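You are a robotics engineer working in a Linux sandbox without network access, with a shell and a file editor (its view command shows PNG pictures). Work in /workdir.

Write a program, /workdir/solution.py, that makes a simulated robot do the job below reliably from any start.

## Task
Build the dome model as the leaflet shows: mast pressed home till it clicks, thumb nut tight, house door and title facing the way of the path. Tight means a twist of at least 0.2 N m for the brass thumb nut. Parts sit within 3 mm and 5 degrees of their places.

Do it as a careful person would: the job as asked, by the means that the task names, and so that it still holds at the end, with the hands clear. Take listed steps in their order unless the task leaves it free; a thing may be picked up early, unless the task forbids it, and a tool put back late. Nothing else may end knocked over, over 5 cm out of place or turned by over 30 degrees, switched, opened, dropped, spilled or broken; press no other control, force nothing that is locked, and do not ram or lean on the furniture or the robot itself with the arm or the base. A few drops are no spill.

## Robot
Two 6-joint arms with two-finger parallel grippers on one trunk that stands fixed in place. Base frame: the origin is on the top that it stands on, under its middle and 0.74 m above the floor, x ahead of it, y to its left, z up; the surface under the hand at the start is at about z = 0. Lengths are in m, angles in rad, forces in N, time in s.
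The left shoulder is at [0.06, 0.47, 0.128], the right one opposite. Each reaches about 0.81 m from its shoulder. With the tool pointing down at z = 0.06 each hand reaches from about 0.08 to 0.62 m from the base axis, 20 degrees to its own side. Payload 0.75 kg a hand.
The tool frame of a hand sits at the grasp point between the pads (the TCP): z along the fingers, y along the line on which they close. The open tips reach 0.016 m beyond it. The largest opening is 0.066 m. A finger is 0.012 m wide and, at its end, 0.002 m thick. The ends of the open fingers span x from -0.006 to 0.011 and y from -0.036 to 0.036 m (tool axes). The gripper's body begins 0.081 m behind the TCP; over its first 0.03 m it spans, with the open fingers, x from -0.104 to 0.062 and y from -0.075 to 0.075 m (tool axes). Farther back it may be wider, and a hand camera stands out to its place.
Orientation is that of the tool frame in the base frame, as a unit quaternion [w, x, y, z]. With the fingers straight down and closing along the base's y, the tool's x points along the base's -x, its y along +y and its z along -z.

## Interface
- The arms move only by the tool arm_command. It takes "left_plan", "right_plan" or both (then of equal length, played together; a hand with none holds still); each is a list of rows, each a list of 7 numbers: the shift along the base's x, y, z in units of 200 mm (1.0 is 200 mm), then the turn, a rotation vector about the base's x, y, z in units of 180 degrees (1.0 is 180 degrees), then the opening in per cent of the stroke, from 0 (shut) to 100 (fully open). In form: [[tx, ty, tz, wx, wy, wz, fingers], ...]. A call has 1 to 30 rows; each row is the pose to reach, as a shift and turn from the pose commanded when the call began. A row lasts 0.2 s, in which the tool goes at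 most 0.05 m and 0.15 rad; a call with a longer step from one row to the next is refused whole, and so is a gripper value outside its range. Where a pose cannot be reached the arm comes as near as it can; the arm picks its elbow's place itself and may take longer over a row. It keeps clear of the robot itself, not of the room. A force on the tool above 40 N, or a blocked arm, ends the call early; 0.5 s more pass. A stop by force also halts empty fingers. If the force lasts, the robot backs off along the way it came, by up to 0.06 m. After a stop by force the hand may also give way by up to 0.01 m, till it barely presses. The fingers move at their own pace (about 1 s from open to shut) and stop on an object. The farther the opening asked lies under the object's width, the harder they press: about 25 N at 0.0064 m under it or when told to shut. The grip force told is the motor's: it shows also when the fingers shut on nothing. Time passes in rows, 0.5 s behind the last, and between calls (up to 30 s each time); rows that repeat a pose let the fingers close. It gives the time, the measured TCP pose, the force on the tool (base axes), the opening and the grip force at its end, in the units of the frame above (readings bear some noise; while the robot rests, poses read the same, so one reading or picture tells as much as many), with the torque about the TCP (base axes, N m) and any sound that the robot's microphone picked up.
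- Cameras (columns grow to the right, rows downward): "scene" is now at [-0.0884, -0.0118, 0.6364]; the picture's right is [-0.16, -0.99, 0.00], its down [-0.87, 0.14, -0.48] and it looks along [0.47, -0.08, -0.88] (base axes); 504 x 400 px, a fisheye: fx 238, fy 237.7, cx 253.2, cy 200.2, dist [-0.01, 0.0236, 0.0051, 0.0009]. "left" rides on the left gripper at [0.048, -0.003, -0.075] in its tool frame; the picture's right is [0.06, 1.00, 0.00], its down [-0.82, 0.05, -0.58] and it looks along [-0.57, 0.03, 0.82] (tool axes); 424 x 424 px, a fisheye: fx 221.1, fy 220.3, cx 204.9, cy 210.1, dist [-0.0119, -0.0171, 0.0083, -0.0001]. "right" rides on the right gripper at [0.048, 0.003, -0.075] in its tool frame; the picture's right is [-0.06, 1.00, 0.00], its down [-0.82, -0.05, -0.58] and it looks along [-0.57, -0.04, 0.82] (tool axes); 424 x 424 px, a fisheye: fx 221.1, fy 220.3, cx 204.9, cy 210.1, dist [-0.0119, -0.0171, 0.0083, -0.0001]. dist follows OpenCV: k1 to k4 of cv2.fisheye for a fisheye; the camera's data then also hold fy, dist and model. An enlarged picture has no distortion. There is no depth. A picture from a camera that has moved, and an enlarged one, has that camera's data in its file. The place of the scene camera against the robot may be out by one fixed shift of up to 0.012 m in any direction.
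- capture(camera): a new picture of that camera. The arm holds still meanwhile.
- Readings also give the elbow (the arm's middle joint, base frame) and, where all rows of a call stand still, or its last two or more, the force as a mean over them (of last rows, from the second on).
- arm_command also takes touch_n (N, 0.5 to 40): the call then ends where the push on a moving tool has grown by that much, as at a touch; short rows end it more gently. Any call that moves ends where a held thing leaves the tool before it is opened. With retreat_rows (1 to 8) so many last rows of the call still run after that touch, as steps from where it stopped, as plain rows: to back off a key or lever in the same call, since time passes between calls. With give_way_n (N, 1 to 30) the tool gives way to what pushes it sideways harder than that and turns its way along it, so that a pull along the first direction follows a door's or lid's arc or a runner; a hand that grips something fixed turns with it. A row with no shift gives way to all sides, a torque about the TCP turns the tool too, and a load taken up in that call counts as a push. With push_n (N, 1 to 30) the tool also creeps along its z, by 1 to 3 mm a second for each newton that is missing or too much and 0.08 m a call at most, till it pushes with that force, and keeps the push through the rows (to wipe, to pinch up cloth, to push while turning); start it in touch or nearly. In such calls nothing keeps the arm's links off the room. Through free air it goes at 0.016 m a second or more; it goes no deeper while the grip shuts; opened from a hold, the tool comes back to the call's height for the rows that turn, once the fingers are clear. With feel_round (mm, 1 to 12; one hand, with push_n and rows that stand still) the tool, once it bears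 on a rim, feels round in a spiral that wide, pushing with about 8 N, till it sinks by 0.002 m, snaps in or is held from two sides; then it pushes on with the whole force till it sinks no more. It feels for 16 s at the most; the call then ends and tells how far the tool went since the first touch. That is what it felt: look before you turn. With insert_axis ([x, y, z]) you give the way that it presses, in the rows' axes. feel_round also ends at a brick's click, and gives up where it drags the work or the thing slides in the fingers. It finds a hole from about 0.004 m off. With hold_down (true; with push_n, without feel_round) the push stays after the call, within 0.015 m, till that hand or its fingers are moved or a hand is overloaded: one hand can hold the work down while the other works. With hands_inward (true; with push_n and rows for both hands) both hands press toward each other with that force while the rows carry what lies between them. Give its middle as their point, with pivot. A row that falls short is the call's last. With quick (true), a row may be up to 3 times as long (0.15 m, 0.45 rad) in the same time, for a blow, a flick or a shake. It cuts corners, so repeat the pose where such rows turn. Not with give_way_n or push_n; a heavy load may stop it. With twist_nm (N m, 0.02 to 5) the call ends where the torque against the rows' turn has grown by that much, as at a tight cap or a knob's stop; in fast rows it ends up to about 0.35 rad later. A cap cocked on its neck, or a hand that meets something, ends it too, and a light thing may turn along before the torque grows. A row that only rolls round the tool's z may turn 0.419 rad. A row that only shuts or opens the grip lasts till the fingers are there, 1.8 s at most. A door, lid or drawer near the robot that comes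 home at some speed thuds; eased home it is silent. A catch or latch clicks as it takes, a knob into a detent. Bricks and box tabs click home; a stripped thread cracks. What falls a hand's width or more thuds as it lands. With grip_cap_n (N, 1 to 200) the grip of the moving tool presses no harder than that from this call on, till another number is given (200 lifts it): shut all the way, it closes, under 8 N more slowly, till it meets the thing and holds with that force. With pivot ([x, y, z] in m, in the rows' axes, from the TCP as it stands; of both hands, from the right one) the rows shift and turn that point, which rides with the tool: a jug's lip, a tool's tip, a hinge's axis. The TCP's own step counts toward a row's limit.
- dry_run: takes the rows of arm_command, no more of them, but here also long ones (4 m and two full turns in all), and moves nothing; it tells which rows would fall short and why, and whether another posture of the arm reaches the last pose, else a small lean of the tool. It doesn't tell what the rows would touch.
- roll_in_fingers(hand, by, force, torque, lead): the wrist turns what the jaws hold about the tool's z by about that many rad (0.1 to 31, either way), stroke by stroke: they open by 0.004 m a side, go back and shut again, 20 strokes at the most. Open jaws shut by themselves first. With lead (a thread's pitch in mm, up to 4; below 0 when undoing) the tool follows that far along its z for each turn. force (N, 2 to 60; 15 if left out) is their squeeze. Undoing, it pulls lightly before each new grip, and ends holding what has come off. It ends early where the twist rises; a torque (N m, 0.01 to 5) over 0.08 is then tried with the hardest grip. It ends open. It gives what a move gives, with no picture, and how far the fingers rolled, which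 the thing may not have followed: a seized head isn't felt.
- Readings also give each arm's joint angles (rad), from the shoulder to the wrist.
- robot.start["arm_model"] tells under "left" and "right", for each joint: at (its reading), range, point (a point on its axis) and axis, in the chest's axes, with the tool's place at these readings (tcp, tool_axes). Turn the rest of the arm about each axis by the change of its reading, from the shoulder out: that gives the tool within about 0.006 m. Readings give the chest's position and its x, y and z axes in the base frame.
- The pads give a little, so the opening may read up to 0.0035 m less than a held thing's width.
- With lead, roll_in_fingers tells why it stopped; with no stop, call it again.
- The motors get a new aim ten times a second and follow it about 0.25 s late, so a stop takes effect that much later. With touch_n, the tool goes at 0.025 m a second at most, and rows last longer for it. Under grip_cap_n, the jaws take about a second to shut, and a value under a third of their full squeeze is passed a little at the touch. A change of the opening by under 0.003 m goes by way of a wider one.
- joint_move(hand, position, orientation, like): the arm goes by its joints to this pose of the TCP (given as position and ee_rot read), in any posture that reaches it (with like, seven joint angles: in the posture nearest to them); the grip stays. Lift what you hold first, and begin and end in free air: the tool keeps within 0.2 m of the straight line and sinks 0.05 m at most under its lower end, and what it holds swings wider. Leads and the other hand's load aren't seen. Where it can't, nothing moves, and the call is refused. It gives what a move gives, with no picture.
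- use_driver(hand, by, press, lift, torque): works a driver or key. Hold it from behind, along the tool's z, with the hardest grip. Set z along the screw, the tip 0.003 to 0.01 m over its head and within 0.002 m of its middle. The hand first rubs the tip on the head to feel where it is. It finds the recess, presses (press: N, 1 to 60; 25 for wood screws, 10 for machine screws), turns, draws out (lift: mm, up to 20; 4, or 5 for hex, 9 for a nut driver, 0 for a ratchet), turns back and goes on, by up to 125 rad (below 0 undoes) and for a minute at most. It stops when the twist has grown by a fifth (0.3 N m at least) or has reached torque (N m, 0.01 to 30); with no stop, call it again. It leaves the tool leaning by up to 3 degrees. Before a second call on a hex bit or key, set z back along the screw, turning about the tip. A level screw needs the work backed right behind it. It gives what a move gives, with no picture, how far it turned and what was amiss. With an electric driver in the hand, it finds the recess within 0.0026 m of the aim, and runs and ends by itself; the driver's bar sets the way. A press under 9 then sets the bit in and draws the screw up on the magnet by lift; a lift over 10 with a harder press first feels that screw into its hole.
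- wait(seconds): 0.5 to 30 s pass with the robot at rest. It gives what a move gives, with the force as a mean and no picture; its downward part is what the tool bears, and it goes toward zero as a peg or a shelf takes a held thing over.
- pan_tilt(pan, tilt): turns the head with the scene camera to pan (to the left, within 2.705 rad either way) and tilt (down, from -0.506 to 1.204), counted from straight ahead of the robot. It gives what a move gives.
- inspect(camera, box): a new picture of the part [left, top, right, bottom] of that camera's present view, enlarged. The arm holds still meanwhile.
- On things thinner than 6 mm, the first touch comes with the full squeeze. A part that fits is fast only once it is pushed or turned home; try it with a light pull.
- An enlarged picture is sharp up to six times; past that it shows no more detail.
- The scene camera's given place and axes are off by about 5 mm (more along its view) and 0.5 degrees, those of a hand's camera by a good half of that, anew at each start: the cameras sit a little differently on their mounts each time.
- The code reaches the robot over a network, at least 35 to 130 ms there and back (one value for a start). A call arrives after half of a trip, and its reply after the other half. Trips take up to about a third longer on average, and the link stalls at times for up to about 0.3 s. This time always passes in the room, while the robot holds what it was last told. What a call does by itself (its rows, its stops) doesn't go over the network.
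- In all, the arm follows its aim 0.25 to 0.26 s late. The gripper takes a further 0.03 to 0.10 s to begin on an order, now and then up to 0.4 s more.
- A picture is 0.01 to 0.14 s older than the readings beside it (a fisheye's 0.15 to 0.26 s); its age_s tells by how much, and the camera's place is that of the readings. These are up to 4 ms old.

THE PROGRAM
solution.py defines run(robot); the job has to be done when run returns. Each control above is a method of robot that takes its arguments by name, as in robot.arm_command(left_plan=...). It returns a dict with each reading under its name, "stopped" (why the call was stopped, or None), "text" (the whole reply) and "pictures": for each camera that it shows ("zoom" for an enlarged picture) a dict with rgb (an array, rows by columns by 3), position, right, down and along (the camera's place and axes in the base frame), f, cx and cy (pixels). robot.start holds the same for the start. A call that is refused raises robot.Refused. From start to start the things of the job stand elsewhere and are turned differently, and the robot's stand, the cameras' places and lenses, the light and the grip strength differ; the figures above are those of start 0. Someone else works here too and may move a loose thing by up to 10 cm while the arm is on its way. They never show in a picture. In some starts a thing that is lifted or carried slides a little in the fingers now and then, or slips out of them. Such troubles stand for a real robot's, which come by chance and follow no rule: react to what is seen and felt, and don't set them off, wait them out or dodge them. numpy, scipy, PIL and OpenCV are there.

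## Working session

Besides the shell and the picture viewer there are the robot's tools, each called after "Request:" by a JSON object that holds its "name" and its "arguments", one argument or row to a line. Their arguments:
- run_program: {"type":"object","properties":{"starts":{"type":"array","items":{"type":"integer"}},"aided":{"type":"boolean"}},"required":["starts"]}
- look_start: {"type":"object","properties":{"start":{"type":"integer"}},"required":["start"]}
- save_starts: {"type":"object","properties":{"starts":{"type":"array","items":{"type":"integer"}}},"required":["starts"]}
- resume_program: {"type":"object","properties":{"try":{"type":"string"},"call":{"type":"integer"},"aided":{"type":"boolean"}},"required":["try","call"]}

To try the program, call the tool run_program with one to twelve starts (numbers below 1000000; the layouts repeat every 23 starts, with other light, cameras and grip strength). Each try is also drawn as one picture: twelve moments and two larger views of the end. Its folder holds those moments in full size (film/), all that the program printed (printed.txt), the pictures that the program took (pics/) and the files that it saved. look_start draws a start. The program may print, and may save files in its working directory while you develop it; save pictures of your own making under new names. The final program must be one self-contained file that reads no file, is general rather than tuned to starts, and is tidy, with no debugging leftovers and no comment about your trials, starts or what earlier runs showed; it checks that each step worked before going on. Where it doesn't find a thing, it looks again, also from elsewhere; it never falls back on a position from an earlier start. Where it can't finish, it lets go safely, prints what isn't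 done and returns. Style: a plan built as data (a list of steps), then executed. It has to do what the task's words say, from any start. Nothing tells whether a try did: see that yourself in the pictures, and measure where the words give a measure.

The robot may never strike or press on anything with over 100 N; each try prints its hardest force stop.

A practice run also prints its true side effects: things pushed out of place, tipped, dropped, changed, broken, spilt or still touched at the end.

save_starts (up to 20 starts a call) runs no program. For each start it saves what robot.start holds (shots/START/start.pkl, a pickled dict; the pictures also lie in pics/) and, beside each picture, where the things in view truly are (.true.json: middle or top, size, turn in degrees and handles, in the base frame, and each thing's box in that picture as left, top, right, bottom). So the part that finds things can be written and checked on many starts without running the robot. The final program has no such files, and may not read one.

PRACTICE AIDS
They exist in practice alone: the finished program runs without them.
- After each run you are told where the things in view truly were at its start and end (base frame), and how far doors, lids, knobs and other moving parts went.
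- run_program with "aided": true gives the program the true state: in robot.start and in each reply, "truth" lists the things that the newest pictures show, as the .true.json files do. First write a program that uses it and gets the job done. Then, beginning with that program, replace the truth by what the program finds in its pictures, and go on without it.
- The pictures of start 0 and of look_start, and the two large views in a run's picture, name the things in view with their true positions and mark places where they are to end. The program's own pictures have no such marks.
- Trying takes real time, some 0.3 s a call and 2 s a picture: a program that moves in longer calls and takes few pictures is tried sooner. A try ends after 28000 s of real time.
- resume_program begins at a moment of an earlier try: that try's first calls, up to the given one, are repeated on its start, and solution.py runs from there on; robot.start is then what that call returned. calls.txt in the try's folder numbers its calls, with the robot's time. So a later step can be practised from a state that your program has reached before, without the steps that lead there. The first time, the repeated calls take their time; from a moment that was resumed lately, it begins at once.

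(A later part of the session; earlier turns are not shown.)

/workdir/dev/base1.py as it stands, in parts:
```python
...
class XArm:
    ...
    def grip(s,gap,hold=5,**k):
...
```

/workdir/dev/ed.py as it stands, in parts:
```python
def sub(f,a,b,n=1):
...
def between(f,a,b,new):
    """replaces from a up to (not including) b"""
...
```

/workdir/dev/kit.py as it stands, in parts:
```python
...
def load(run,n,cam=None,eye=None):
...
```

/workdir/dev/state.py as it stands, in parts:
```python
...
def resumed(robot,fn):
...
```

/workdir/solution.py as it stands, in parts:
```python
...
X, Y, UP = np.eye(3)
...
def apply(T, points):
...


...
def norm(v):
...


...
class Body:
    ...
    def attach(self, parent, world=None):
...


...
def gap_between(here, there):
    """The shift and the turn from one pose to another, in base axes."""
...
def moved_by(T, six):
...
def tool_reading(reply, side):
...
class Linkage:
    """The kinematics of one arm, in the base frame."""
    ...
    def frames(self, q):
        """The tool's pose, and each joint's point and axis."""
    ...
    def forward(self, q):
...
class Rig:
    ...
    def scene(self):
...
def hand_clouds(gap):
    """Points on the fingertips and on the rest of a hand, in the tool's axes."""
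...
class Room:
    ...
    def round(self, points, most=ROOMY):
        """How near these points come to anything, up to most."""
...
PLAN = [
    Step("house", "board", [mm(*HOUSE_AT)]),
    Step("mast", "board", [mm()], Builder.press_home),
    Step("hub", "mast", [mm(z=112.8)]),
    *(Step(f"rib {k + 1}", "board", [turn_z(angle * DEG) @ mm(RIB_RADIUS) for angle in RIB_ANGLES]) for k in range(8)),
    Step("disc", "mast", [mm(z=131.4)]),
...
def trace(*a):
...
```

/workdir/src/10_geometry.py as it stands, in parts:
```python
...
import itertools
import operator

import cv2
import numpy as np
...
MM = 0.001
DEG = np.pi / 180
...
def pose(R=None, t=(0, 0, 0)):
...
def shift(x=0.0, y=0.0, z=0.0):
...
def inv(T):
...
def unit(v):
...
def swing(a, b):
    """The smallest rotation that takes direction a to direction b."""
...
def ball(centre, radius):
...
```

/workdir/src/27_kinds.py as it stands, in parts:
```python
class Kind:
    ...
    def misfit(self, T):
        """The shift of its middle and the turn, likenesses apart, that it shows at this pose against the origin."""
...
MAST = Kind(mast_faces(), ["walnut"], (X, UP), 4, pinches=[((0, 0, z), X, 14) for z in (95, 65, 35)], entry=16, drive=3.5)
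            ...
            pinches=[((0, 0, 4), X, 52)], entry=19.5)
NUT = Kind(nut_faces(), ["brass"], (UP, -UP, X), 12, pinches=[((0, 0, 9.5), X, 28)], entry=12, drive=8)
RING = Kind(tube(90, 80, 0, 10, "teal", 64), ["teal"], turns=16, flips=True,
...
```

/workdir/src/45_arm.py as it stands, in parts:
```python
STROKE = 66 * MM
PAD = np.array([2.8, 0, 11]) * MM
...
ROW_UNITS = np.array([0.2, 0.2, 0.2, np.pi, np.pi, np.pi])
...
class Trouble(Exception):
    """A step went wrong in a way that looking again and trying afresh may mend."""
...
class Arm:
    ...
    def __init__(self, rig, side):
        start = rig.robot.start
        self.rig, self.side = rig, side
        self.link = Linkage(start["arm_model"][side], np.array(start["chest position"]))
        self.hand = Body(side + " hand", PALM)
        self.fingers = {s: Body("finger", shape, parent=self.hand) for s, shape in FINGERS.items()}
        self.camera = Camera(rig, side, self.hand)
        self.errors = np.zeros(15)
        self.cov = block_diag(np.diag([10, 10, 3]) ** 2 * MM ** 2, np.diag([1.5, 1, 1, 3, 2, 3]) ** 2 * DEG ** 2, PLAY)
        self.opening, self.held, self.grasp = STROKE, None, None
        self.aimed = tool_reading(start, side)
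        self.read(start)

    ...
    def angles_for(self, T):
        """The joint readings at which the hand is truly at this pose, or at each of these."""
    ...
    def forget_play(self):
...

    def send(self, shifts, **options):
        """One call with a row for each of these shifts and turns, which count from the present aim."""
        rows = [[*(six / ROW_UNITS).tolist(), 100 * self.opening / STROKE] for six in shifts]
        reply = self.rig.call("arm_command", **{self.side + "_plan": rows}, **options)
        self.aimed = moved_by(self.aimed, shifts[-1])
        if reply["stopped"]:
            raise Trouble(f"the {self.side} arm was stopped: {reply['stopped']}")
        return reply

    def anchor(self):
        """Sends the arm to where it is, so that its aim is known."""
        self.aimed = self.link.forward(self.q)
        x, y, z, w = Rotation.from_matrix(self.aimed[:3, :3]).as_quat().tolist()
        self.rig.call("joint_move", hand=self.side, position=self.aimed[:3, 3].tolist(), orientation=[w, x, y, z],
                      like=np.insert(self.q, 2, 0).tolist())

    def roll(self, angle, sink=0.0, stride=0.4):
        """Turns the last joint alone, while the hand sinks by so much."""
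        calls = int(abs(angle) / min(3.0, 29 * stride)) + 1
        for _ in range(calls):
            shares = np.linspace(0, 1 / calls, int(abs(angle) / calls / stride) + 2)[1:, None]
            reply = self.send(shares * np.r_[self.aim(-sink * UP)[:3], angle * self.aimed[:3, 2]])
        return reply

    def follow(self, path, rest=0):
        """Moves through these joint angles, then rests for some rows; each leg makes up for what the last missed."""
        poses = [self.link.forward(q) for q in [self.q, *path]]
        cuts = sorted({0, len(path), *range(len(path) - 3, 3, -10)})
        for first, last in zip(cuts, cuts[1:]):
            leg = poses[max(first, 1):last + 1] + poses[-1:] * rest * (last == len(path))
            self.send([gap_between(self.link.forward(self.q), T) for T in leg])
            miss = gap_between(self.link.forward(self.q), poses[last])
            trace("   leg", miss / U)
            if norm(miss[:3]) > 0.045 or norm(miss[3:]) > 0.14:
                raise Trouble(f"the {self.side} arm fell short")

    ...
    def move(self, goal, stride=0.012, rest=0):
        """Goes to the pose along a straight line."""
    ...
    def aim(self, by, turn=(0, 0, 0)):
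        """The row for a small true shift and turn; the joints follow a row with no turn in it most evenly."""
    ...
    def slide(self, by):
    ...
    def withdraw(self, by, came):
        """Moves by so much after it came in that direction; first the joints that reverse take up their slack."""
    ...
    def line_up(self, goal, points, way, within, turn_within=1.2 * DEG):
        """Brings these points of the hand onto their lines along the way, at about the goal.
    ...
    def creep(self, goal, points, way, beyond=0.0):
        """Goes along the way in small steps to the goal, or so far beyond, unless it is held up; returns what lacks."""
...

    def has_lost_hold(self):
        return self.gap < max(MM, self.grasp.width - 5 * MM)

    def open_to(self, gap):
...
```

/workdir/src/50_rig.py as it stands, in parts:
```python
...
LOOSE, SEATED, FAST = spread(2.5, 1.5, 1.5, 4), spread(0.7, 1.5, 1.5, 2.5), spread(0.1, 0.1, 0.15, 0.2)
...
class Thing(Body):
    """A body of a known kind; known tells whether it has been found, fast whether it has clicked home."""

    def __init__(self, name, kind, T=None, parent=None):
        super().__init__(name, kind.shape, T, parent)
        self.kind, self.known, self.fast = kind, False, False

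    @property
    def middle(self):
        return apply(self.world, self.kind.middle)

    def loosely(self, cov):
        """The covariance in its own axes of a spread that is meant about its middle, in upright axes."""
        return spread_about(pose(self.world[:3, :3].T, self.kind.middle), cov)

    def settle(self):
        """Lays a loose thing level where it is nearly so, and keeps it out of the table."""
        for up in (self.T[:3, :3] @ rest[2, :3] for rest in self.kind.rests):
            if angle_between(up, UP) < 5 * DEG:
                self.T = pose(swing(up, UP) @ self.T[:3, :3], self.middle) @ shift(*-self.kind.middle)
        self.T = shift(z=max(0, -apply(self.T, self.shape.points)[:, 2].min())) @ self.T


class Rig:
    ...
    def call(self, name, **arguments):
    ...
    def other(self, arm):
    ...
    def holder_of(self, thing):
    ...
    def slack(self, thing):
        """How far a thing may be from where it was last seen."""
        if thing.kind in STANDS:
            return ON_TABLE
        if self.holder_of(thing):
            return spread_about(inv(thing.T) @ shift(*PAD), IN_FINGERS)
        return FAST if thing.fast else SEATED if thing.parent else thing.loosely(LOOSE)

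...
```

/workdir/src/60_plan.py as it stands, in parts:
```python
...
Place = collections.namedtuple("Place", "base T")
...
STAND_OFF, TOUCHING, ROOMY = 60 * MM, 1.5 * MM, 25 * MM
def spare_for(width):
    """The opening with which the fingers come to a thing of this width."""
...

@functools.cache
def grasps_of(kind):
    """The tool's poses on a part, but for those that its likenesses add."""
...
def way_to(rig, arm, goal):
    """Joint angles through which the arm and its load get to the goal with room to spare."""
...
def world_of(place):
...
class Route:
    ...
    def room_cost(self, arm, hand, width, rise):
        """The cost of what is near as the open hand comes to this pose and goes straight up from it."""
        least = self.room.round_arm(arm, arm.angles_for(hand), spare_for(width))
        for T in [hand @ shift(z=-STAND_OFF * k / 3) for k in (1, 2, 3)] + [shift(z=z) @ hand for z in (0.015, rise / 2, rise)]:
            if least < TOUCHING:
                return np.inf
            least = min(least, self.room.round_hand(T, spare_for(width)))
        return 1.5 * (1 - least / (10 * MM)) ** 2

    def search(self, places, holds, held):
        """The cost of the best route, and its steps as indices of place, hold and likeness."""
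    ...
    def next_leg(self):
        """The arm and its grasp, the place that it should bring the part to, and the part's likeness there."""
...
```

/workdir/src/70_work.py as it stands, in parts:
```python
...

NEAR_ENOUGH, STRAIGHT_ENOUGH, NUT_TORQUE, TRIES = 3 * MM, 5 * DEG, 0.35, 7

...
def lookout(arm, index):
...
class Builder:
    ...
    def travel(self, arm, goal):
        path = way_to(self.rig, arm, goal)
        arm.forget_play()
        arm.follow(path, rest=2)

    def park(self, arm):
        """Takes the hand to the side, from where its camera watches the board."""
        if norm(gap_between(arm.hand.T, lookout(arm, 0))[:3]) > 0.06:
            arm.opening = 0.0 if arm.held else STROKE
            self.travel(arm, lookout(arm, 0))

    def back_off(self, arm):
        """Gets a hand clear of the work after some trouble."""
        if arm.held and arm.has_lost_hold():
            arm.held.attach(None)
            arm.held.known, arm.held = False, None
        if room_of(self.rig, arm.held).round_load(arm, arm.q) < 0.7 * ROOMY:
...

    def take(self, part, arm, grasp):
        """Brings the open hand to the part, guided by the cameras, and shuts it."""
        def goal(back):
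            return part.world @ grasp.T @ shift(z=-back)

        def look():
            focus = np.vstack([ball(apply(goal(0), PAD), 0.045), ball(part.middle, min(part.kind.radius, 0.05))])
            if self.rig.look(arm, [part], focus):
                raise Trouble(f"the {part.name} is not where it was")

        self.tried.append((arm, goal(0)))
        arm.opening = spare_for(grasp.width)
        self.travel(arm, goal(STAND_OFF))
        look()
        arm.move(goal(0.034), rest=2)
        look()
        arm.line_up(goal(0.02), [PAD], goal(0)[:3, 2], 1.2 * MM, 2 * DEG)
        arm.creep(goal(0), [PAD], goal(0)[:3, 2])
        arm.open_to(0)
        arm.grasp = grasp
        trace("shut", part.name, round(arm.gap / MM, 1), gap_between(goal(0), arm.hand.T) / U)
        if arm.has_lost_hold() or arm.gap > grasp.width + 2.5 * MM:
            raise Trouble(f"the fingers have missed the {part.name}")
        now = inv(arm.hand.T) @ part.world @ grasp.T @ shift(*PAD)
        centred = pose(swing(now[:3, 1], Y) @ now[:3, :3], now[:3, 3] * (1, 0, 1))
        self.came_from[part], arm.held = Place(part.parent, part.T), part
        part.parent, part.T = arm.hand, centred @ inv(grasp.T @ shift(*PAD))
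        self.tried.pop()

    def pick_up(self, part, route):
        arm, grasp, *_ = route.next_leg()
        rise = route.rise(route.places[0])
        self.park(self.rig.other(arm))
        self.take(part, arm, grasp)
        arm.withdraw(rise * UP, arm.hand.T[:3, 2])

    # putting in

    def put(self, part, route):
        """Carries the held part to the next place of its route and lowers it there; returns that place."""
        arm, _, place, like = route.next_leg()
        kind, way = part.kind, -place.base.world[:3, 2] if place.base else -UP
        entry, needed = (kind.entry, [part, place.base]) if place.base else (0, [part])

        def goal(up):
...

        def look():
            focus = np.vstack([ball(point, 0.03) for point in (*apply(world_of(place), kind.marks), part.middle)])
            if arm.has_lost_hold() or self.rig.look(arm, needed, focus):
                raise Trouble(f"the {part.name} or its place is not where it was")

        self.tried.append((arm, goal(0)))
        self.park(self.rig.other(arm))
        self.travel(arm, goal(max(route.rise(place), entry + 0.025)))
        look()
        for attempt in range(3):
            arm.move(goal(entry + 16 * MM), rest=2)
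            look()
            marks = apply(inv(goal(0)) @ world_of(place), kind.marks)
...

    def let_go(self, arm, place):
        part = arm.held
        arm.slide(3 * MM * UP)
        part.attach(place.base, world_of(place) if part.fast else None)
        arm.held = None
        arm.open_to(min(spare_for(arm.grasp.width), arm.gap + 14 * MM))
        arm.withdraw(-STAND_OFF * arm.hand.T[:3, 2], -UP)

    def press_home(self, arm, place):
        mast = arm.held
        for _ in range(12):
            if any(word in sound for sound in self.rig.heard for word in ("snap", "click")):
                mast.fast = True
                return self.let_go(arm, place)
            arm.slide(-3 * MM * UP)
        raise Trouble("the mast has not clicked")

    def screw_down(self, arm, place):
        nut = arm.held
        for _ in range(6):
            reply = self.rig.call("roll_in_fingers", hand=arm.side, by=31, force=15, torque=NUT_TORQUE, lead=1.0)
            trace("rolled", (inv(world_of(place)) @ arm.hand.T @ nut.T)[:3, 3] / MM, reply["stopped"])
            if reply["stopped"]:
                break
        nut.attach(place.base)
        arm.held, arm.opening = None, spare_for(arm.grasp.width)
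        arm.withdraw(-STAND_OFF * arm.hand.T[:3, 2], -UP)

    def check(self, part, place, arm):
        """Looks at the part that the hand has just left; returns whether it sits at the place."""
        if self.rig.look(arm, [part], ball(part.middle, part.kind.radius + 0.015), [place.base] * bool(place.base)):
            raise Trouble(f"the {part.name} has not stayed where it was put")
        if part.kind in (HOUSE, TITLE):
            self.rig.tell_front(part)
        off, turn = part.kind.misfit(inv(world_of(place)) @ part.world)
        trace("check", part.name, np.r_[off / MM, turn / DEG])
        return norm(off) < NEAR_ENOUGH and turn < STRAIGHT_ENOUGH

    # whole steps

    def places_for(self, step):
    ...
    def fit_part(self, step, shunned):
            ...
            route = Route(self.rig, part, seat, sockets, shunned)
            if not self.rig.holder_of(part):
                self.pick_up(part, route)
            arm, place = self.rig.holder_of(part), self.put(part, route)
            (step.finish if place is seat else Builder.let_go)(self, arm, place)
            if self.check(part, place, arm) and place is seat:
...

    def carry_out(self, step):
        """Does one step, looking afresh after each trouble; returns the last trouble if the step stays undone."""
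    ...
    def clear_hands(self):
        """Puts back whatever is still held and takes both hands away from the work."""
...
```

View /workdir/v/a.png

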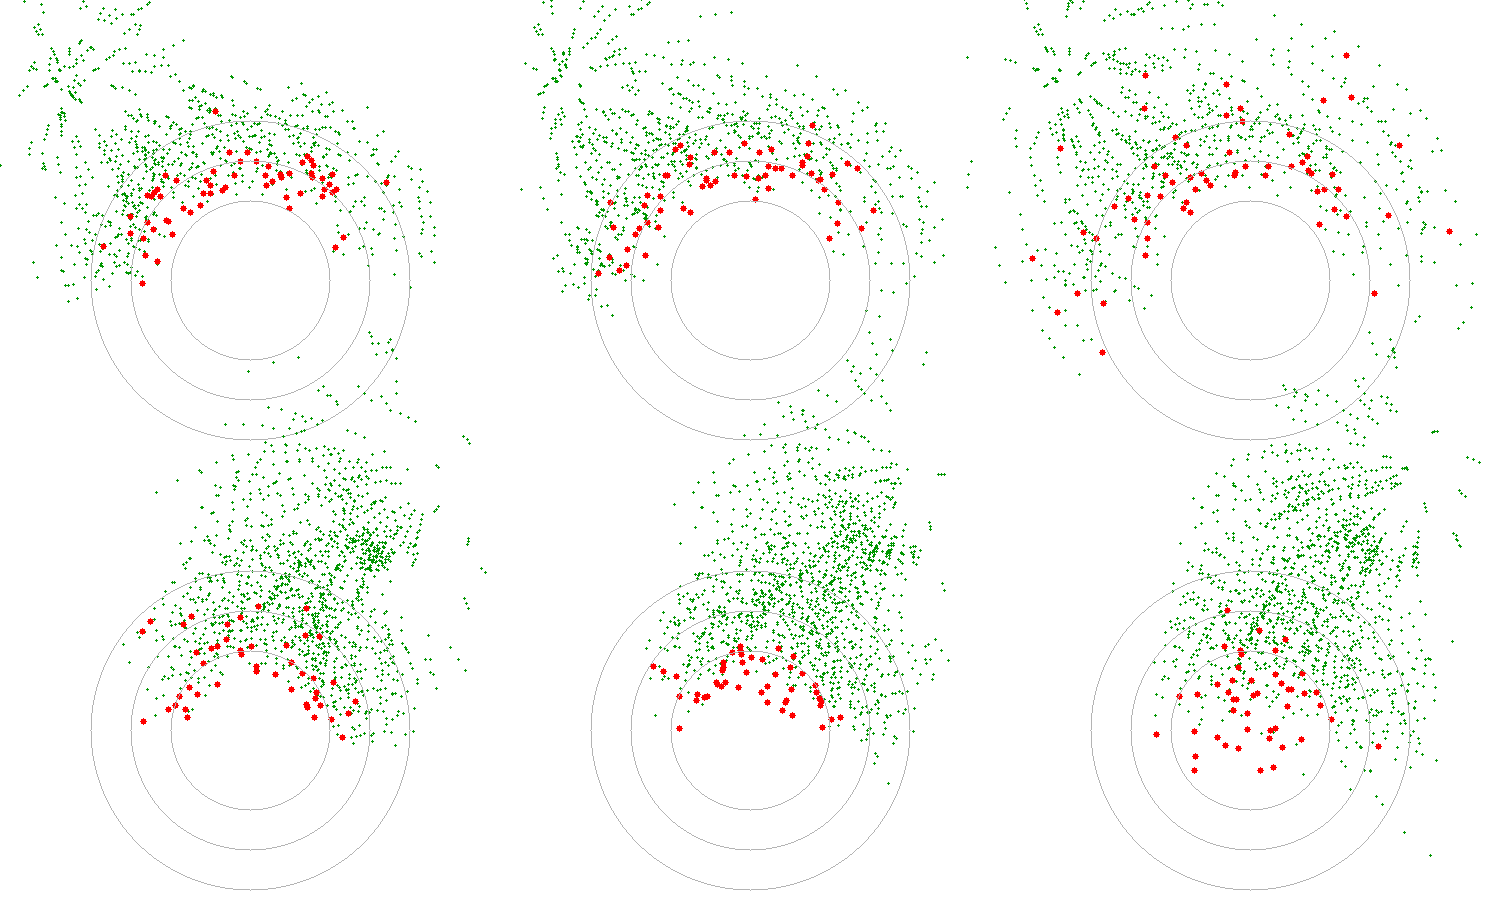

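```bash
cd /workdir && cat > dev/an14.py <<'E'
import pickle,numpy as np,sys
sys.path.insert(0,'.')
from solution import *
np.set_printoptions(precision=3,suppress=True,linewidth=200)
st=pickle.load(open('runs/023_start6/start.pkl','rb'))
L=Linkage(st['arm_model']['right'],np.array(st['chest position']))
rows=pickle.load(open('dev/selfcol.pkl','rb'))
Ts=np.array([L.forward(q) for q,_ in rows]); b=np.array([x for _,x in rows]); Q=np.array([q for q,_ in rows])
ax=lambda s:Ts[:,:3,3]+Ts[:,:3,2]*s
near=np.min([np.linalg.norm((ax(s)-L.shoulder)[:,:2],axis=1) for s in (0,-.1,-.2)],0)<np.min([np.linalg.norm(ax(s)[:,:2],axis=1) for s in (0,-.1,-.2)],0)
tips,bulk=hand_clouds(.066)
def seg(P,a,c):
    t=np.clip((P-a)@(c-a)/((c-a)@(c-a)),0,1); return np.linalg.norm(P-a-t[:,None]*(c-a),axis=1).min()
F=[]
for T,q in zip(Ts,Q):
    P=L.frames(q)[1]; t,k=apply(T,tips),apply(T,bulk); s0=L.shoulder*(1,1,0)
    F.append([seg(t,s0,L.shoulder),seg(k,s0,L.shoulder),seg(k,P[1],P[2]),seg(t,np.zeros(3),UP),seg(k,np.zeros(3),UP),T[2,3],T[2,2],q[5],q[2]])
F=np.array(F)
for name,m,js in (('sh',near,(0,1,2)),('post',~near,(3,4))):
    for j in js: print(name,j,'bad',np.percentile(F[m&b,j],[10,50,75,90,95,100]),'good',np.percentile(F[m&~b,j],[0,1,3,10,20]))
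m=near
for t0 in (.1,.12,.13,.14,.15):
  for t1 in (.1,.11,.12,.13,.14):
    ban=(F[:,0]<t0)|(F[:,1]<t1); print(t0,t1,'missed bad',(m&b&~ban).sum(),'banned good',(m&~b&ban).sum(),end=' | ')
  print()
print(F[m&b&(F[:,0]>.13)&(F[:,1]>.11)])
print(F[~m&b&(F[:,4]>.03)])
E
python3 dev/an14.py; python3 - <<'E'
import json,glob,numpy as np
for s in range(23):
    t=json.load(open(glob.glob(f'/workdir/shots/{s}/pics/*scene.true.json')[0]))
    t=t if isinstance(t,list) else t.get('things',t)
    out=[]
    for x in t:
        c=np.array(x.get('centre') or x.get('middle'))
        d=min(np.hypot(c[0]-.06,abs(c[1])-.47),9); p=np.hypot(*c[:2])
        if 'rib' not in x['name'] and (d<.2 or p<.17): out.append(f"{x['name']} sh{d:.3f} post{p:.3f}")
    print(s,out)
E
```

```text
sh 0 bad [ 0.082  0.1    0.11   0.122  0.135  0.166] good [ 0.066  0.085  0.098  0.114  0.127]
sh 1 bad [ 0.063  0.081  0.093  0.116  0.126  0.145] good [ 0.042  0.069  0.082  0.099  0.113]
sh 2 bad [ 0.063  0.08   0.092  0.113  0.121  0.137] good [ 0.041  0.067  0.08   0.097  0.111]
post 3 bad [ 0.022  0.062  0.082  0.102  0.114  0.149] good [ 0.016  0.046  0.056  0.08   0.102]
post 4 bad [ 0.001  0.004  0.014  0.028  0.038  0.064] good [ 0.001  0.004  0.013  0.034  0.055]
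0.1 0.1 missed bad 7 banned good 107 | 0.1 0.11 missed bad 4 banned good 162 | 0.1 0.12 missed bad 4 banned good 234 | 0.1 0.13 missed bad 2 banned good 300 | 0.1 0.14 missed bad 2 banned good 394 | 
0.12 0.1 missed bad 3 banned good 165 | 0.12 0.11 missed bad 1 banned good 198 | 0.12 0.12 missed bad 1 banned good 254 | 0.12 0.13 missed bad 1 banned good 311 | 0.12 0.14 missed bad 1 banned good 397 | 
0.13 0.1 missed bad 1 banned good 222 | 0.13 0.11 missed bad 0 banned good 239 | 0.13 0.12 missed bad 0 banned good 275 | 0.13 0.13 missed bad 0 banned good 322 | 0.13 0.14 missed bad 0 banned good 405 | 
0.14 0.1 missed bad 1 banned good 302 | 0.14 0.11 missed bad 0 banned good 310 | 0.14 0.12 missed bad 0 banned good 331 | 0.14 0.13 missed bad 0 banned good 364 | 0.14 0.14 missed bad 0 banned good 419 | 
0.15 0.1 missed bad 0 banned good 367 | 0.15 0.11 missed bad 0 banned good 372 | 0.15 0.12 missed bad 0 banned good 389 | 0.15 0.13 missed bad 0 banned good 406 | 0.15 0.14 missed bad 0 banned good 443 | 
[]
[[ 0.537  0.506  0.236  0.117  0.064  0.067 -0.707  2.196  0.565]
 [ 0.322  0.274  0.228  0.045  0.039  0.04  -0.869 -1.167  2.18 ]
 [ 0.54   0.46   0.241  0.068  0.033  0.018 -0.5    0.782  1.357]
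 [ 0.325  0.316  0.244  0.063  0.04   0.12  -1.    -0.656  1.817]
 [ 0.441  0.423  0.244  0.045  0.034  0.028 -1.     0.504  1.44 ]]
0 ['green model tree sh0.176 post0.492', 'title plate sh0.194 post0.390']
1 ['title plate sh0.153 post0.424', 'clamp disc sh0.168 post0.493']
2 ['green model tree sh0.393 post0.110', 'title plate sh0.197 post0.383', 'model house sh0.186 post0.320', 'clamp disc sh0.199 post0.593']
3 ['model house sh0.188 post0.465', 'crown hub sh0.176 post0.544']
4 ['title plate sh0.159 post0.475', 'crown hub sh0.158 post0.495']
5 ['crown hub sh0.192 post0.347']
6 ['green model tree sh0.137 post0.410', 'green model tree sh0.190 post0.531', 'model house sh0.173 post0.393']
7 ['green model tree sh0.389 post0.092', 'crown hub sh0.191 post0.579']
8 ['title plate sh0.144 post0.479']
9 ['green model tree sh0.150 post0.449', 'green model tree sh0.157 post0.536']
10 ['green model tree sh0.142 post0.420', 'clamp disc sh0.177 post0.417']
11 ['green model tree sh0.196 post0.401']
12 ['green model tree sh0.140 post0.433', 'clamp disc sh0.148 post0.416']
13 ['green model tree sh0.182 post0.343', 'model house sh0.141 post0.520']
14 ['title plate sh0.171 post0.412', 'model house sh0.195 post0.503']
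15 ['red model tree sh0.192 post0.576']
16 ['model house sh0.142 post0.356']
17 ['title plate sh0.182 post0.487']
18 ['title plate sh0.200 post0.455', 'model house sh0.182 post0.425']
19 ['clamp disc sh0.177 post0.468']
20 ['red model tree sh0.191 post0.409', 'crown hub sh0.186 post0.568']
21 ['green model tree sh0.182 post0.479', 'title plate sh0.194 post0.390', 'crown hub sh0.192 post0.536', 'clamp disc sh0.169 post0.305']
22 ['red model tree sh0.197 post0.497', 'title plate sh0.162 post0.367', 'model house sh0.351 post0.124', 'crown hub sh0.173 post0.587']
```

```bash
cd /workdir && cat > dev/an14.py <<'E'
import pickle,numpy as np,sys,re
sys.path.insert(0,'.')
from solution import *
np.set_printoptions(precision=3,suppress=True,linewidth=200)
st=pickle.load(open('runs/023_start6/start.pkl','rb'))
L=Linkage(st['arm_model']['right'],np.array(st['chest position']))
rows=pickle.load(open('dev/selfcol.pkl','rb'))
Ts=np.array([L.forward(q) for q,_ in rows]); b=np.array([x for _,x in rows]); Q=np.array([q for q,_ in rows])
G=np.mgrid[-.11:.07:.015,-.075:.076:.015,-.2:.021:.015].reshape(3,-1).T
P=np.einsum('nij,gj->ngi',Ts[:,:3,:3],G)+Ts[:,None,:3,3]
def seg(P,a,c):
    a,c=np.broadcast_to(a,(len(P),3))[:,None],np.broadcast_to(c,(len(P),3))[:,None]
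    t=np.clip(((P-a)*(c-a)).sum(-1)/((c-a)**2).sum(-1),0,1); return np.linalg.norm(P-a-t[...,None]*(c-a),axis=-1)
J=np.array([L.frames(q)[1] for q in Q])
segs={'post':(np.zeros(3),UP),'post0':(np.zeros(3),UP*.02),'upper':(J[:,1],J[:,2])}
for dx in (-.04,-.02,0,.02):
  for z in (.03,.08,.128): segs[f'base{dx},{z}']=(L.shoulder*(1,1,0)+(dx,0,0),L.shoulder*(1,1,0)+(dx,0,z))
D={k:seg(P,*v) for k,v in segs.items()}
left=b.copy()
for it in range(12):
    best=None
    for k,d in D.items():
        r=np.sort(d[~b],axis=0)[1]; n=(d[left]<r).sum(0); g=n.argmax()
        if best is None or n[g]>best[0]: best=(n[g],k,g,r[g])
    n,k,g,r=best; left&=~(D[k][:,g]<r); print(n,k,G[g],round(r,3),'left',left.sum())
E
python3 dev/an14.py
```

```text
23 base0.02,0.03 [-0.005 -0.03  -0.02 ] 0.132 left 84
18 base0,0.03 [-0.005  0.045 -0.05 ] 0.147 left 66
17 post [-0.005  0.    -0.08 ] 0.074 left 49
8 post [-0.065  0.    -0.155] 0.034 left 41
7 post0 [-0.005 -0.015 -0.095] 0.131 left 34
6 base-0.02,0.08 [ 0.01  -0.015 -0.095] 0.16 left 28
5 base0.02,0.03 [ 0.01  0.06  0.01] 0.094 left 23
4 post [-0.005  0.06  -0.155] 0.019 left 19
2 post [-0.11   0.015 -0.11 ] 0.017 left 17
2 post [-0.08  -0.045 -0.095] 0.019 left 15
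2 post [-0.005 -0.06  -0.005] 0.038 left 13
2 post [ 0.04   0.045 -0.11 ] 0.034 left 11
```

```bash
cd /workdir && cat dev/ed.py dev/res.py dev/tr.py dev/mk.sh && grep -n "out of reach" -m3 runs/020_start6/trace.txt | cut -c1-400; ls runs/022_start11; cat runs/022_start11/printed.txt | tail -5; python3 dev/tr.py 022 | tail -60 | cut -c1-150
```

```text
def sub(f,a,b,n=1):
    f='/workdir/'+f; s=open(f).read(); assert s.count(a)>=1,(f,a); open(f,'w').write(s.replace(a,b) if n==0 else s.replace(a,b,n))
def between(f,a,b,new):
    """replaces from a up to (not including) b"""
    f='/workdir/'+f; s=open(f).read(); i=s.index(a); j=s.index(b,i+len(a)) if b else len(s); open(f,'w').write(s[:i]+new+s[j:])
"""res.py RUN:START CALL -> dev/state.py : the builder's state after the fit whose last picture is CALL"""
from sh import *
import base64,zlib
d=rundir(sys.argv[1]); n=int(sys.argv[2]); L,F,X=logof(d)
f=[f for f in F if max(f['ns'])<=n][-1]; print('state of call',max(f['ns']))
st=pickle.load(open(d+'/start.pkl','rb'))
if 'state' in st: mounts=st['state']['mounts']; st=st['state']['start']
else:
    b=Builder(Fake(st)); mounts=[a.camera.eye.T for a in b.rig.arms]
    st={k:v for k,v in st.items() if k not in('truth','text')}; st['pictures']={c:{**p,'rgb':p['rgb']*0} for c,p in st['pictures'].items()}
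P=f['poses']
if 'parents' not in f:
    near=lambda a,b,r:np.linalg.norm((P[a]-P[b])[:2,3])<r
    f['parents']={k:(('mast' if k in('hub','disc') else 'board') if k not in('board','ring','nut') and near(k,'board',.12) else 'holder' if k in('title','mast') else 'rack' if k[:3]=='rib' else None,k=='mast') for k in P}
    f['scene_eye']=f['eyes'][1]
S=dict(start=st,mounts=mounts,f={k:f.get(k) for k in('poses','parents','scene_eye','hands','covs','grasps')})
def plain(x):
    if isinstance(x,np.ndarray): return ('A',x.shape,str(x.dtype),x.tobytes())
    if isinstance(x,dict): return {k:plain(v) for k,v in x.items()}
    if isinstance(x,(list,tuple)): return [plain(v) for v in x]
    return x.item() if isinstance(x,np.generic) else x
open('state.py','w').write(f'''
import base64,zlib
def unplain(x):
    if isinstance(x,tuple): return np.frombuffer(x[3],x[2]).reshape(x[1]).copy()
    if isinstance(x,dict): return {{k:unplain(v) for k,v in x.items()}}
    return [unplain(v) for v in x] if isinstance(x,list) else x
STATE=unplain(pickle.loads(zlib.decompress(base64.b64decode({base64.b64encode(zlib.compress(pickle.dumps(plain(S))))!r}))))
def resumed(robot,fn):
    class R:
        start={{**STATE['start'],'state':STATE}}; Refused=robot.Refused
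        def __getattr__(s,k): return getattr(robot,k)
    def g(b):
        f=STATE['f']; rig=b.rig; b.surveyed=True; rig.camera.eye.T=f['scene_eye']
        for i,(a,m,h) in enumerate(zip(rig.arms,STATE['mounts'],f['hands'])):
            a.camera.eye.T=m; a.errors=h[2]; a.hand.T=h[0]
            a.cov=f['covs'][i] if f['covs'] else block_diag(a.cov[:9,:9]*0.01,PLAY)
        for k,T in f['poses'].items(): t=b.things[k]; t.parent,t.T,t.known=None,T,True
        for k,(p,fast) in f['parents'].items():
            if k not in f['poses']: continue
            t=b.things[k]; t.fast=fast
            if p and p.endswith('hand'):
                i=p.startswith('right'); a=rig.arms[i]; t.attach(a.hand); a.held=t; a.opening=0.0; a.grasp=Grasp(*f['grasps'][i])
            elif p: t.attach(b.things[p])
        rig.call('wait',seconds=0.5)
        for a in rig.arms:
            if not a.held: a.opening=min(STROKE,a.gap)
        fn(b)
    guarded(R(),g)
''')
"""tr.py RUN[:START] [from_call [to_call]] [-v]: condensed trace"""
import sys,re,glob
v='-v' in sys.argv; a=[x for x in sys.argv[1:] if x!='-v']; r,_,s=a[0].partition(':')
lo=int(a[1]) if len(a)>1 else 0; hi=int(a[2]) if len(a)>2 else 1e9
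import numpy as np
def nums(x): return np.array(re.findall(r'-?\d+\.?\d*',x),float)
for d in sorted(glob.glob(f'/workdir/runs/{int(r):03d}_start{s or "*"}')):
  print('==',d.split('/')[-1]); n=0; out=''
  for l in open(d+'/trace.txt'):
    m=re.match(r'\[(\d+) (\d+)s\] +(.*)',l); t=m.group(3) if m else l.strip(); n=int(m.group(1)) if m else n
    if not lo<=n<=hi: continue
    t=re.sub(r' +',' ',t).replace('[ ','['); w=t.split(' ')[0]
    if v: print(n,t[:230]); continue
    if w in('line','creep'):
        x=nums(re.search(r'\[(.*?)\]',t).group(1)).reshape(-1,3); e=np.linalg.norm(x,axis=1).max()
        if w=='line': out+=f' L{e:.1f}'+'T'*t.endswith('T'); cr=[]
        else: cr.append((float(t.split()[1]),e)); out=re.sub(r' C\S*$','',out)+f' C{cr[0][0]:.0f}>{cr[-1][0]:.1f}/{max(c[1] for c in cr):.1f}'
    elif w=='fit':
        sup=[float(x) for x in re.findall(r':(\d\.\d+)',t)]
        if 'MISSED' in t or min(sup[:1])<0.6: out+=f' F{n}'+('!' if 'MISSED' in t else '')+f'({sup[0]:.2f})'
    elif w=='find':
        if n>40 or float(t.split()[-1].split('/')[0])<0.6: out+=' {'+t.split('[')[0][5:]+t.split()[-1]+'}'
    elif w=='plan':
        p=re.findall(r"\((\d+), '(.)', \d+, (\d+)\)",t)
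        if 'shut' not in out or 'check' in out or 'TROUBLE' in out: print(out); out=f'{n} '+t.split('[')[0][5:]+''.join(f'{b}{c}'+(f'@{a_} ' if i%2 and a_!='1' else '') for i,(a_,b,c) in enumerate(p))
    elif w=='shut': out+=' shut'+re.search(r' (\d+\.\d) \[',t).group(1)
    elif w in('lowered','check'):
        x=nums(re.findall(r'\[([^\[\]]*)\]',t)[-1]); out+=f' {w[:5]}({np.hypot(*x[:2]):.1f},z{x[2]:.1f},{np.linalg.norm(x[3:]):.1f}d)'
    elif w=='leg':
        x=nums(t); out+=f' G{np.linalg.norm(x[:3]):.0f}'*int(np.linalg.norm(x[:3])>20)
    else: out+=f' |{n} '+t[:200].replace('>> arm_command ','')
  print(out)
#!/bin/bash
# usage: mk.sh file...   (src modules below 90 + debug + given dev files)
cd /workdir; cat src/[0-8]*.py dev/debug.py "$@" > solution.py; python -m py_compile solution.py && wc -l solution.py
34:[40 81s]    >> arm_command right hand out of reach, approached as far as the arm can: row 1 (row 1: the arm would meet the robot's body; short by 0.003 m and 0.0 rad)
calls.txt
film
film.png
log.pkl
pics
printed.txt
solution.py
start.pkl
trace.txt
== 022_start11
Traceback (most recent call last):
  File "/workdir/dev/tr.py", line 26, in <module>
    elif w=='shut': out+=' shut'+re.search(r' (\d+\.\d) \[',t).group(1)
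                                 ^^^^^^^^^^^^^^^^^^^^^^^^^^^^^^^^^^^
AttributeError: 'NoneType' object has no attribute 'group'
```

```bash
cd /workdir && cat > /tmp/p1.py <<'E'
import sys; sys.path.insert(0,'/workdir/dev')
from ed import *
sub('src/27_kinds.py','entry=12, drive=8','entry=12, drive=6')
sub('src/10_geometry.py','import operator\n','import operator\nimport re\n')
between('src/45_arm.py','    def send(self','    def anchor','''    def rows(self, shifts):
        return {self.side + "_plan": [[*(six / ROW_UNITS).tolist(), 100 * self.opening / STROKE] for six in shifts]}

    def send(self, shifts, strict=True):
        """One call with a row for each of these shifts and turns, which count from the present aim."""
        reply = self.rig.call("arm_command", **self.rows(shifts))
        short = "out of reach" in reply["text"]
        self.aimed, self.adrift = moved_by(self.aimed, shifts[-1]), self.adrift or short or bool(reply["stopped"])
        if reply["stopped"] or short and strict:
            raise Trouble(f"the {self.side} arm was stopped: {reply['stopped'] or 'out of reach'}")
        return reply

    def barred(self, poses):
        """Asks the robot which of these poses it would refuse, coming to them in turn from well in front."""
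        ends = self.angles_for(np.array(poses))
        corners, shifts = [self.q, np.r_[ends[0, 0], 0.2, 1.2, 0, 1.6, ends[0, 5]], ends[0]], [np.zeros(6)]
        for q in [*np.linspace(*corners[:2], 9)[1:], *np.linspace(*corners[1:], 5)[1:-1], *ends]:
            six = gap_between(self.aimed, self.link.forward(q))
            turns = [six[3:] + 2 * np.pi * k * unit(six[3:]) for k in (-1, 0, 1)]
            shifts.append(np.r_[six[:3], min(turns, key=lambda turn: norm(turn - shifts[-1][3:]))])
        short = re.search(r"fall short: row ([\\d, ]+)", self.rig.call("dry_run", **self.rows(shifts[1:]))["text"])
        short = [int(row) for row in short[1].split(",")] if short else []
        return [row in short for row in range(len(shifts) - len(poses), len(shifts))]

''')
sub('src/45_arm.py','''        self.aimed = self.link.forward(self.q)
        x, y''','''        self.aimed, self.adrift = self.link.forward(self.q), False
        x, y''')
sub('src/45_arm.py','self.aimed = tool_reading(start, side)','self.aimed, self.adrift = tool_reading(start, side), True')
sub('src/45_arm.py','self.send([gap_between(self.link.forward(self.q), T) for T in leg])','self.send([gap_between(self.link.forward(self.q), T) for T in leg], strict=False)')
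between('src/45_arm.py','    def roll(self','    def follow','''    def roll(self, angle, sink=0.0):
        """Turns the last joint alone, while the hand sinks by so much; returns the twist that it reads at the end."""
        calls = int(abs(angle) / 3) + 1
        for _ in range(calls):
            shares = np.linspace(0, 1 / calls, int(abs(angle) / calls / 0.4) + 2)[[*range(1, int(abs(angle) / calls / 0.4) + 2)], None]
            rows = shares * np.r_[self.aim(-sink * UP)[:3], angle * self.aimed[:3, 2]]
            reply = self.send([*rows, *rows[-1:].repeat(4, 0)])
        return float(reply[self.side + "_moment"][2])

''')
sub('src/45_arm.py','''            shares = np.linspace(0, 1 / calls, int(abs(angle) / calls / 0.4) + 2)[[*range(1, int(abs(angle) / calls / 0.4) + 2)], None]
''','''            shares = np.linspace(0, 1 / calls, int(abs(angle) / calls / 0.4) + 2)[1:, None]
''')
sub('src/45_arm.py','max(MM, self.grasp.width - 5 * MM)','max(MM, 0.9 * self.grasp.width - 4 * MM)')
sub('src/50_rig.py','return FAST if thing.fast else SEATED','return FAST if thing.fast and thing.kind is MAST else SEATED')
sub('src/50_rig.py','fast whether it has clicked home','fast whether it can no longer be lifted')
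sub('src/60_plan.py','''        return 1.5 * (1 - least / (10 * MM)) ** 2
''','''        return 1.5 * (1 - least / (10 * MM)) ** 2 + body_cost(arm, hand, rise) if least >= TOUCHING else np.inf
''')
sub('src/60_plan.py','''@functools.cache
def grasps_of''','''def body_cost(arm, hand, rise):
    """The cost of a pose near the robot's post or the arm's own foot, where the robot keeps its distance."""
    poses = [shift(z=rise) @ hand, hand @ shift(z=-STAND_OFF), hand]
    points = np.vstack([apply(T, np.vstack(hand_clouds(STROKE))) for T in poses])
    for centre, wary in ((arm.link.shoulder, 0.16), (np.zeros(3), 0.09)):
        if np.linalg.norm((points - centre)[:, :2], axis=1).min() < wary:
            inward = unit((centre - hand[:3, 3]) * (1, 1, 0))
            barred = arm.barred(poses + [shift(*inward * step * MM) @ hand for step in (6, 12, 18)])
            return np.inf if any(barred[:-2]) else barred[-2] + 0.5 * barred[-1]
    return 0.0


@functools.cache
def grasps_of''')
sub('src/70_work.py','NEAR_ENOUGH, STRAIGHT_ENOUGH, NUT_TORQUE, TRIES = 3 * MM, 5 * DEG, 0.35, 7','NEAR_ENOUGH, STRAIGHT_ENOUGH, TIGHT, TRIES = 3 * MM, 5 * DEG, 0.2, 7\nLEAD, SPIN = MM / (2 * np.pi), 2.7')
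sub('src/70_work.py','''            self.travel(arm, lookout(arm, 0))

    def back_off(self, arm):
        """Gets a hand clear of the work after some trouble."""
        if arm.held and arm.has_lost_hold():''','''            self.travel(arm, lookout(arm, 0))
        if arm.adrift:
            arm.anchor()

    def back_off(self, arm):
        """Gets a hand clear of the work after some trouble."""
        if arm.held and arm.has_lost_hold():''')
sub('src/70_work.py','''        path = way_to(self.rig, arm, goal)
        arm.forget_play()
        arm.follow(path, rest=2)
''','''        path = way_to(self.rig, arm, goal)
        arm.forget_play()
        arm.follow(path, rest=2)
''')
between('src/70_work.py','    def take(self','    def pick_up','''    def close_in(self, part, arm, grasp):
        """Brings the open hand from its stand-off to the part, guided by the cameras, and shuts it."""
        def goal(back):
            return part.world @ grasp.T @ shift(z=-back)

        def look():
            focus = np.vstack([ball(apply(goal(0), PAD), 0.045), ball(part.middle, min(part.kind.radius, 0.05))])
            if self.rig.look(arm, [part], focus):
                raise Trouble(f"the {part.name} is not where it was")

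        look()
        arm.move(goal(0.034), rest=2)
        look()
        arm.line_up(goal(0.02), [PAD], goal(0)[:3, 2], 1.2 * MM, 2 * DEG)
        arm.creep(goal(0), [PAD], goal(0)[:3, 2])
        trace("near", part.name, gap_between(goal(0), arm.hand.T) / U)
        arm.grip(part, grasp)

    def take(self, part, arm, grasp):
        self.tried.append((arm, part.world @ grasp.T))
        self.park(self.rig.other(arm))
        arm.opening = spare_for(grasp.width)
        self.travel(arm, part.world @ grasp.T @ shift(z=-STAND_OFF))
        self.close_in(part, arm, grasp)
        self.tried.pop()

''')
between('src/70_work.py','    def pick_up','    # putting in','''    def pick_up(self, part, route):
        arm, grasp, *_ = route.next_leg()
        rise = route.rise(route.places[0])
        self.take(part, arm, grasp)
        now = inv(arm.hand.T) @ part.world @ grasp.T @ shift(*PAD)
        centred = pose(swing(now[:3, 1], Y) @ now[:3, :3], now[:3, 3] * (1, 0, 1))
        self.came_from[part], arm.held = Place(part.parent, part.T), part
        part.parent, part.T = arm.hand, centred @ inv(grasp.T @ shift(*PAD))
        arm.withdraw(rise * UP, arm.hand.T[:3, 2])

''')
sub('src/45_arm.py','''    def has_lost_hold(self):''','''    def grip(self, part, grasp):
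        self.open_to(0)
        self.grasp = grasp
        trace("shut", part.name, round(self.gap / MM, 1), [0])
        if self.has_lost_hold() or self.gap > grasp.width + 2.5 * MM:
            raise Trouble(f"the fingers have missed the {part.name}")

    def has_lost_hold(self):''')
between('src/70_work.py','    def let_go','    def check','''    def let_go(self, arm, place):
        part = arm.held
        if part:
            arm.slide(3 * MM * UP)
            part.attach(place.base, world_of(place) if part.fast else None)
            arm.held = None
        arm.open_to(min(spare_for(arm.grasp.width), arm.gap + 14 * MM))
        arm.withdraw(-STAND_OFF * arm.hand.T[:3, 2], -UP)

    def press_home(self, arm, place):
        mast = self.things["mast"]
        for _ in range(12):
            mast.fast = mast.fast or any(word in sound for sound in self.rig.heard for word in ("snap", "click"))
            if mast.fast:
                return self.let_go(arm, place)
            arm.slide(-3 * MM * UP)
        raise Trouble("the mast has not clicked")

    def height_of(self, nut, arm, place):
        if self.rig.look(arm, [nut, place.base], ball(nut.middle, 0.04)):
            raise Trouble("the nut is no longer on the mast")
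        off, turn = NUT.misfit(inv(world_of(place)) @ nut.world)
        trace("nut", np.r_[off / MM, turn / DEG], "hand", (inv(world_of(place)) @ arm.hand.T)[:3, 3] / MM)
        return off[2]

    def grip_again(self, nut, arm, place):
        """Lets go of the nut, rolls back and grips it anew; returns the twist that the joint takes by itself."""
        arm.open_to(arm.grasp.width + 12 * MM)
        arm.roll(-SPIN - 0.15 - arm.q[5])
        idle = arm.roll(0.25)
        self.height_of(nut, arm, place)
        now, seat = inv(world_of(place)) @ arm.hand.T, inv(world_of(place)) @ nut.world
        upright = pose(swing(now[:3, 2], -UP) @ now[:3, :3], UP * (seat[2, 3] + NUT.pinches[0][0][2] + PAD[2]))
        if norm((now - upright)[:2, 3]) > 2 * MM or abs((now - upright)[2, 3]) > 2.5 * MM:
            arm.withdraw(0.034 * UP, -UP)
            self.close_in(nut, arm, arm.grasp._replace(T=inv(seat) @ upright))
        else:
            arm.grip(nut, arm.grasp)
        return idle

    def wring(self, arm, height, idle):
        """One stroke on the nut, in small steps near its seat; returns the most twist that the fingers gave it."""
        twists = [0.0]
        while arm.q[5] < SPIN - 0.1 and sum(twist > TIGHT / 2 for twist in twists) < 7:
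            free = height > 0.7 * MM and twists[-1] < TIGHT / 2
            angle = min(1.2 if free else 0.12, SPIN - arm.q[5])
            twists.append(abs(arm.roll(angle, angle * LEAD) - idle))
            height -= angle * LEAD
        trace("wring", round(idle, 2), np.array(twists) * 100)
        return max(twists)

    def screw_down(self, arm, place):
        """Turns the nut stroke by stroke, watching it sink, till it has stood a tight twist twice."""
        nut, tight = self.things["nut"], 0
        nut.attach(place.base)
        arm.held, nut.fast, start = None, True, self.height_of(nut, arm, place)
        idle = arm.roll(0.12)
        for stroke in range(20):
            height = self.height_of(nut, arm, place)
            if stroke > 3 and height > max(start, NUT.drive) - 1.2 * MM:
                nut.fast = False
                raise Trouble("the nut does not catch the thread")
            tight += self.wring(arm, height, idle) > 1.1 * TIGHT and height < 1.5 * MM
            if tight == 2:
                return self.let_go(arm, place)
            idle = self.grip_again(nut, arm, place)
        raise Trouble("the nut does not get tight")

''')
sub('src/70_work.py','''            if not self.rig.holder_of(part):
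                self.pick_up(part, route)
            arm, place = self.rig.holder_of(part), self.put(part, route)
''','''            if part.fast:
                (arm, grasp, *_), place = route.next_leg(), seat
                self.take(part, arm, grasp)
            else:
                if not self.rig.holder_of(part):
                    self.pick_up(part, route)
                arm, place = self.rig.holder_of(part), self.put(part, route)
''')
sub('src/70_work.py','''        self.travel(arm, goal(max(route.rise(place), entry + 0.025)))
        look()''','''        self.travel(arm, goal(max(route.rise(place), entry + 0.025)))
        if arm.adrift:
            arm.anchor()
        look()''')
E
python3 /tmp/p1.py && cat > dev/e10.py <<'E'

def run(robot):
    def f(b):
        for step in PLAN[int(os.environ.get('X',12)):]:
            t=b.carry_out(step)
            if t: print('stopped',step.part,t); break
        b.clear_hands()
    import os
    resumed(robot,f)
E
sed -i 's/int(os.environ.get(.X.,12))/12/;/import os/d' dev/e10.py; dev/mk.sh dev/state.py dev/e10.py; grep -n "PLAN = " -A3 solution.py | head; python3 -c "
import solution as s; print([x.part for x in s.PLAN][12:])"
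```

```text
1972 solution.py
1882:PLAN = [
1883-    Step("house", "board", [mm(*HOUSE_AT)]),
1884-    Step("mast", "board", [mm()], Builder.press_home),
1885-    Step("hub", "mast", [mm(z=112.8)]),
['nut', 'ring', 'title', 'red tree', 'green tree 1', 'green tree 2']
```

Request:
{"name": "resume_program", "arguments": {
  "try": "020_start11",
  "call": 900,
  "aided": true
}}

```text
start 11: the program ran to its end; ended at 1936 s after 1012 calls; force stops 0; side effects: none; picture: runs/024_start11/film.png
truly, at the start (base frame, m): site board middle [0.32, -0.076, 0.018], turned 176.0 degrees; plywood rib middle [0.245, 0.163, 0.074], turned -80.0 degrees; plywood rib middle [0.278, 0.169, 0.074], turned -80.0 degrees; plywood rib middle [0.312, 0.175, 0.074], turned -80.0 degrees; plywood rib middle [0.345, 0.181, 0.074], turned -80.0 degrees; plywood rib middle [0.379, 0.187, 0.074], turned -80.0 degrees; plywood rib middle [0.412, 0.193, 0.074], turned -80.0 degrees; plywood rib middle [0.445, 0.199, 0.074], turned -80.0 degrees; plywood rib middle [0.479, 0.205, 0.074], turned -80.0 degrees; green model tree middle [0.209, 0.342, 0.038], turned 44.0 degrees; green model tree middle [0.301, 0.421, 0.038], turned 85.0 degrees; red model tree middle [0.531, 0.398, 0.038], turned 46.0 degrees; title plate middle [0.297, 0.317, 0.026], turned -89.0 degrees; model house middle [0.299, -0.344, 0.023], turned -92.0 degrees; crown hub middle [0.335, -0.533, 0.009], turned 45.0 degrees; clamp disc middle [0.258, -0.421, 0.004], turned -107.0 degrees
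truly, at the end (base frame, m): site board middle [0.317, -0.081, 0.018], turned 175.0 degrees; plywood rib middle [0.336, -0.141, 0.085], turned -72.0 degrees; plywood rib middle [0.373, -0.11, 0.085], turned -27.0 degrees; plywood rib middle [0.288, -0.137, 0.085], turned -117.0 degrees; plywood rib middle [0.377, -0.061, 0.085], turned 18.0 degrees; plywood rib middle [0.257, -0.1, 0.085], turned -162.0 degrees; plywood rib middle [0.346, -0.025, 0.085], turned 63.0 degrees; plywood rib middle [0.261, -0.052, 0.085], turned 153.0 degrees; plywood rib middle [0.298, -0.021, 0.085], turned 108.0 degrees; green model tree middle [0.208, 0.342, 0.038], turned 44.0 degrees; green model tree middle [0.301, 0.421, 0.038], turned 85.0 degrees; red model tree middle [0.452, 0.02, 0.058], turned 25.0 degrees; title plate middle [0.22, 0.047, 0.037], turned 175.0 degrees; model house middle [0.321, -0.031, 0.043], turned 175.0 degrees; crown hub middle [0.317, -0.081, 0.142], turned 175.0 degrees; clamp disc middle [0.317, -0.081, 0.155], turned -51.0 degrees
stopped green tree 1 no grasp takes the green tree 1 to its place
```

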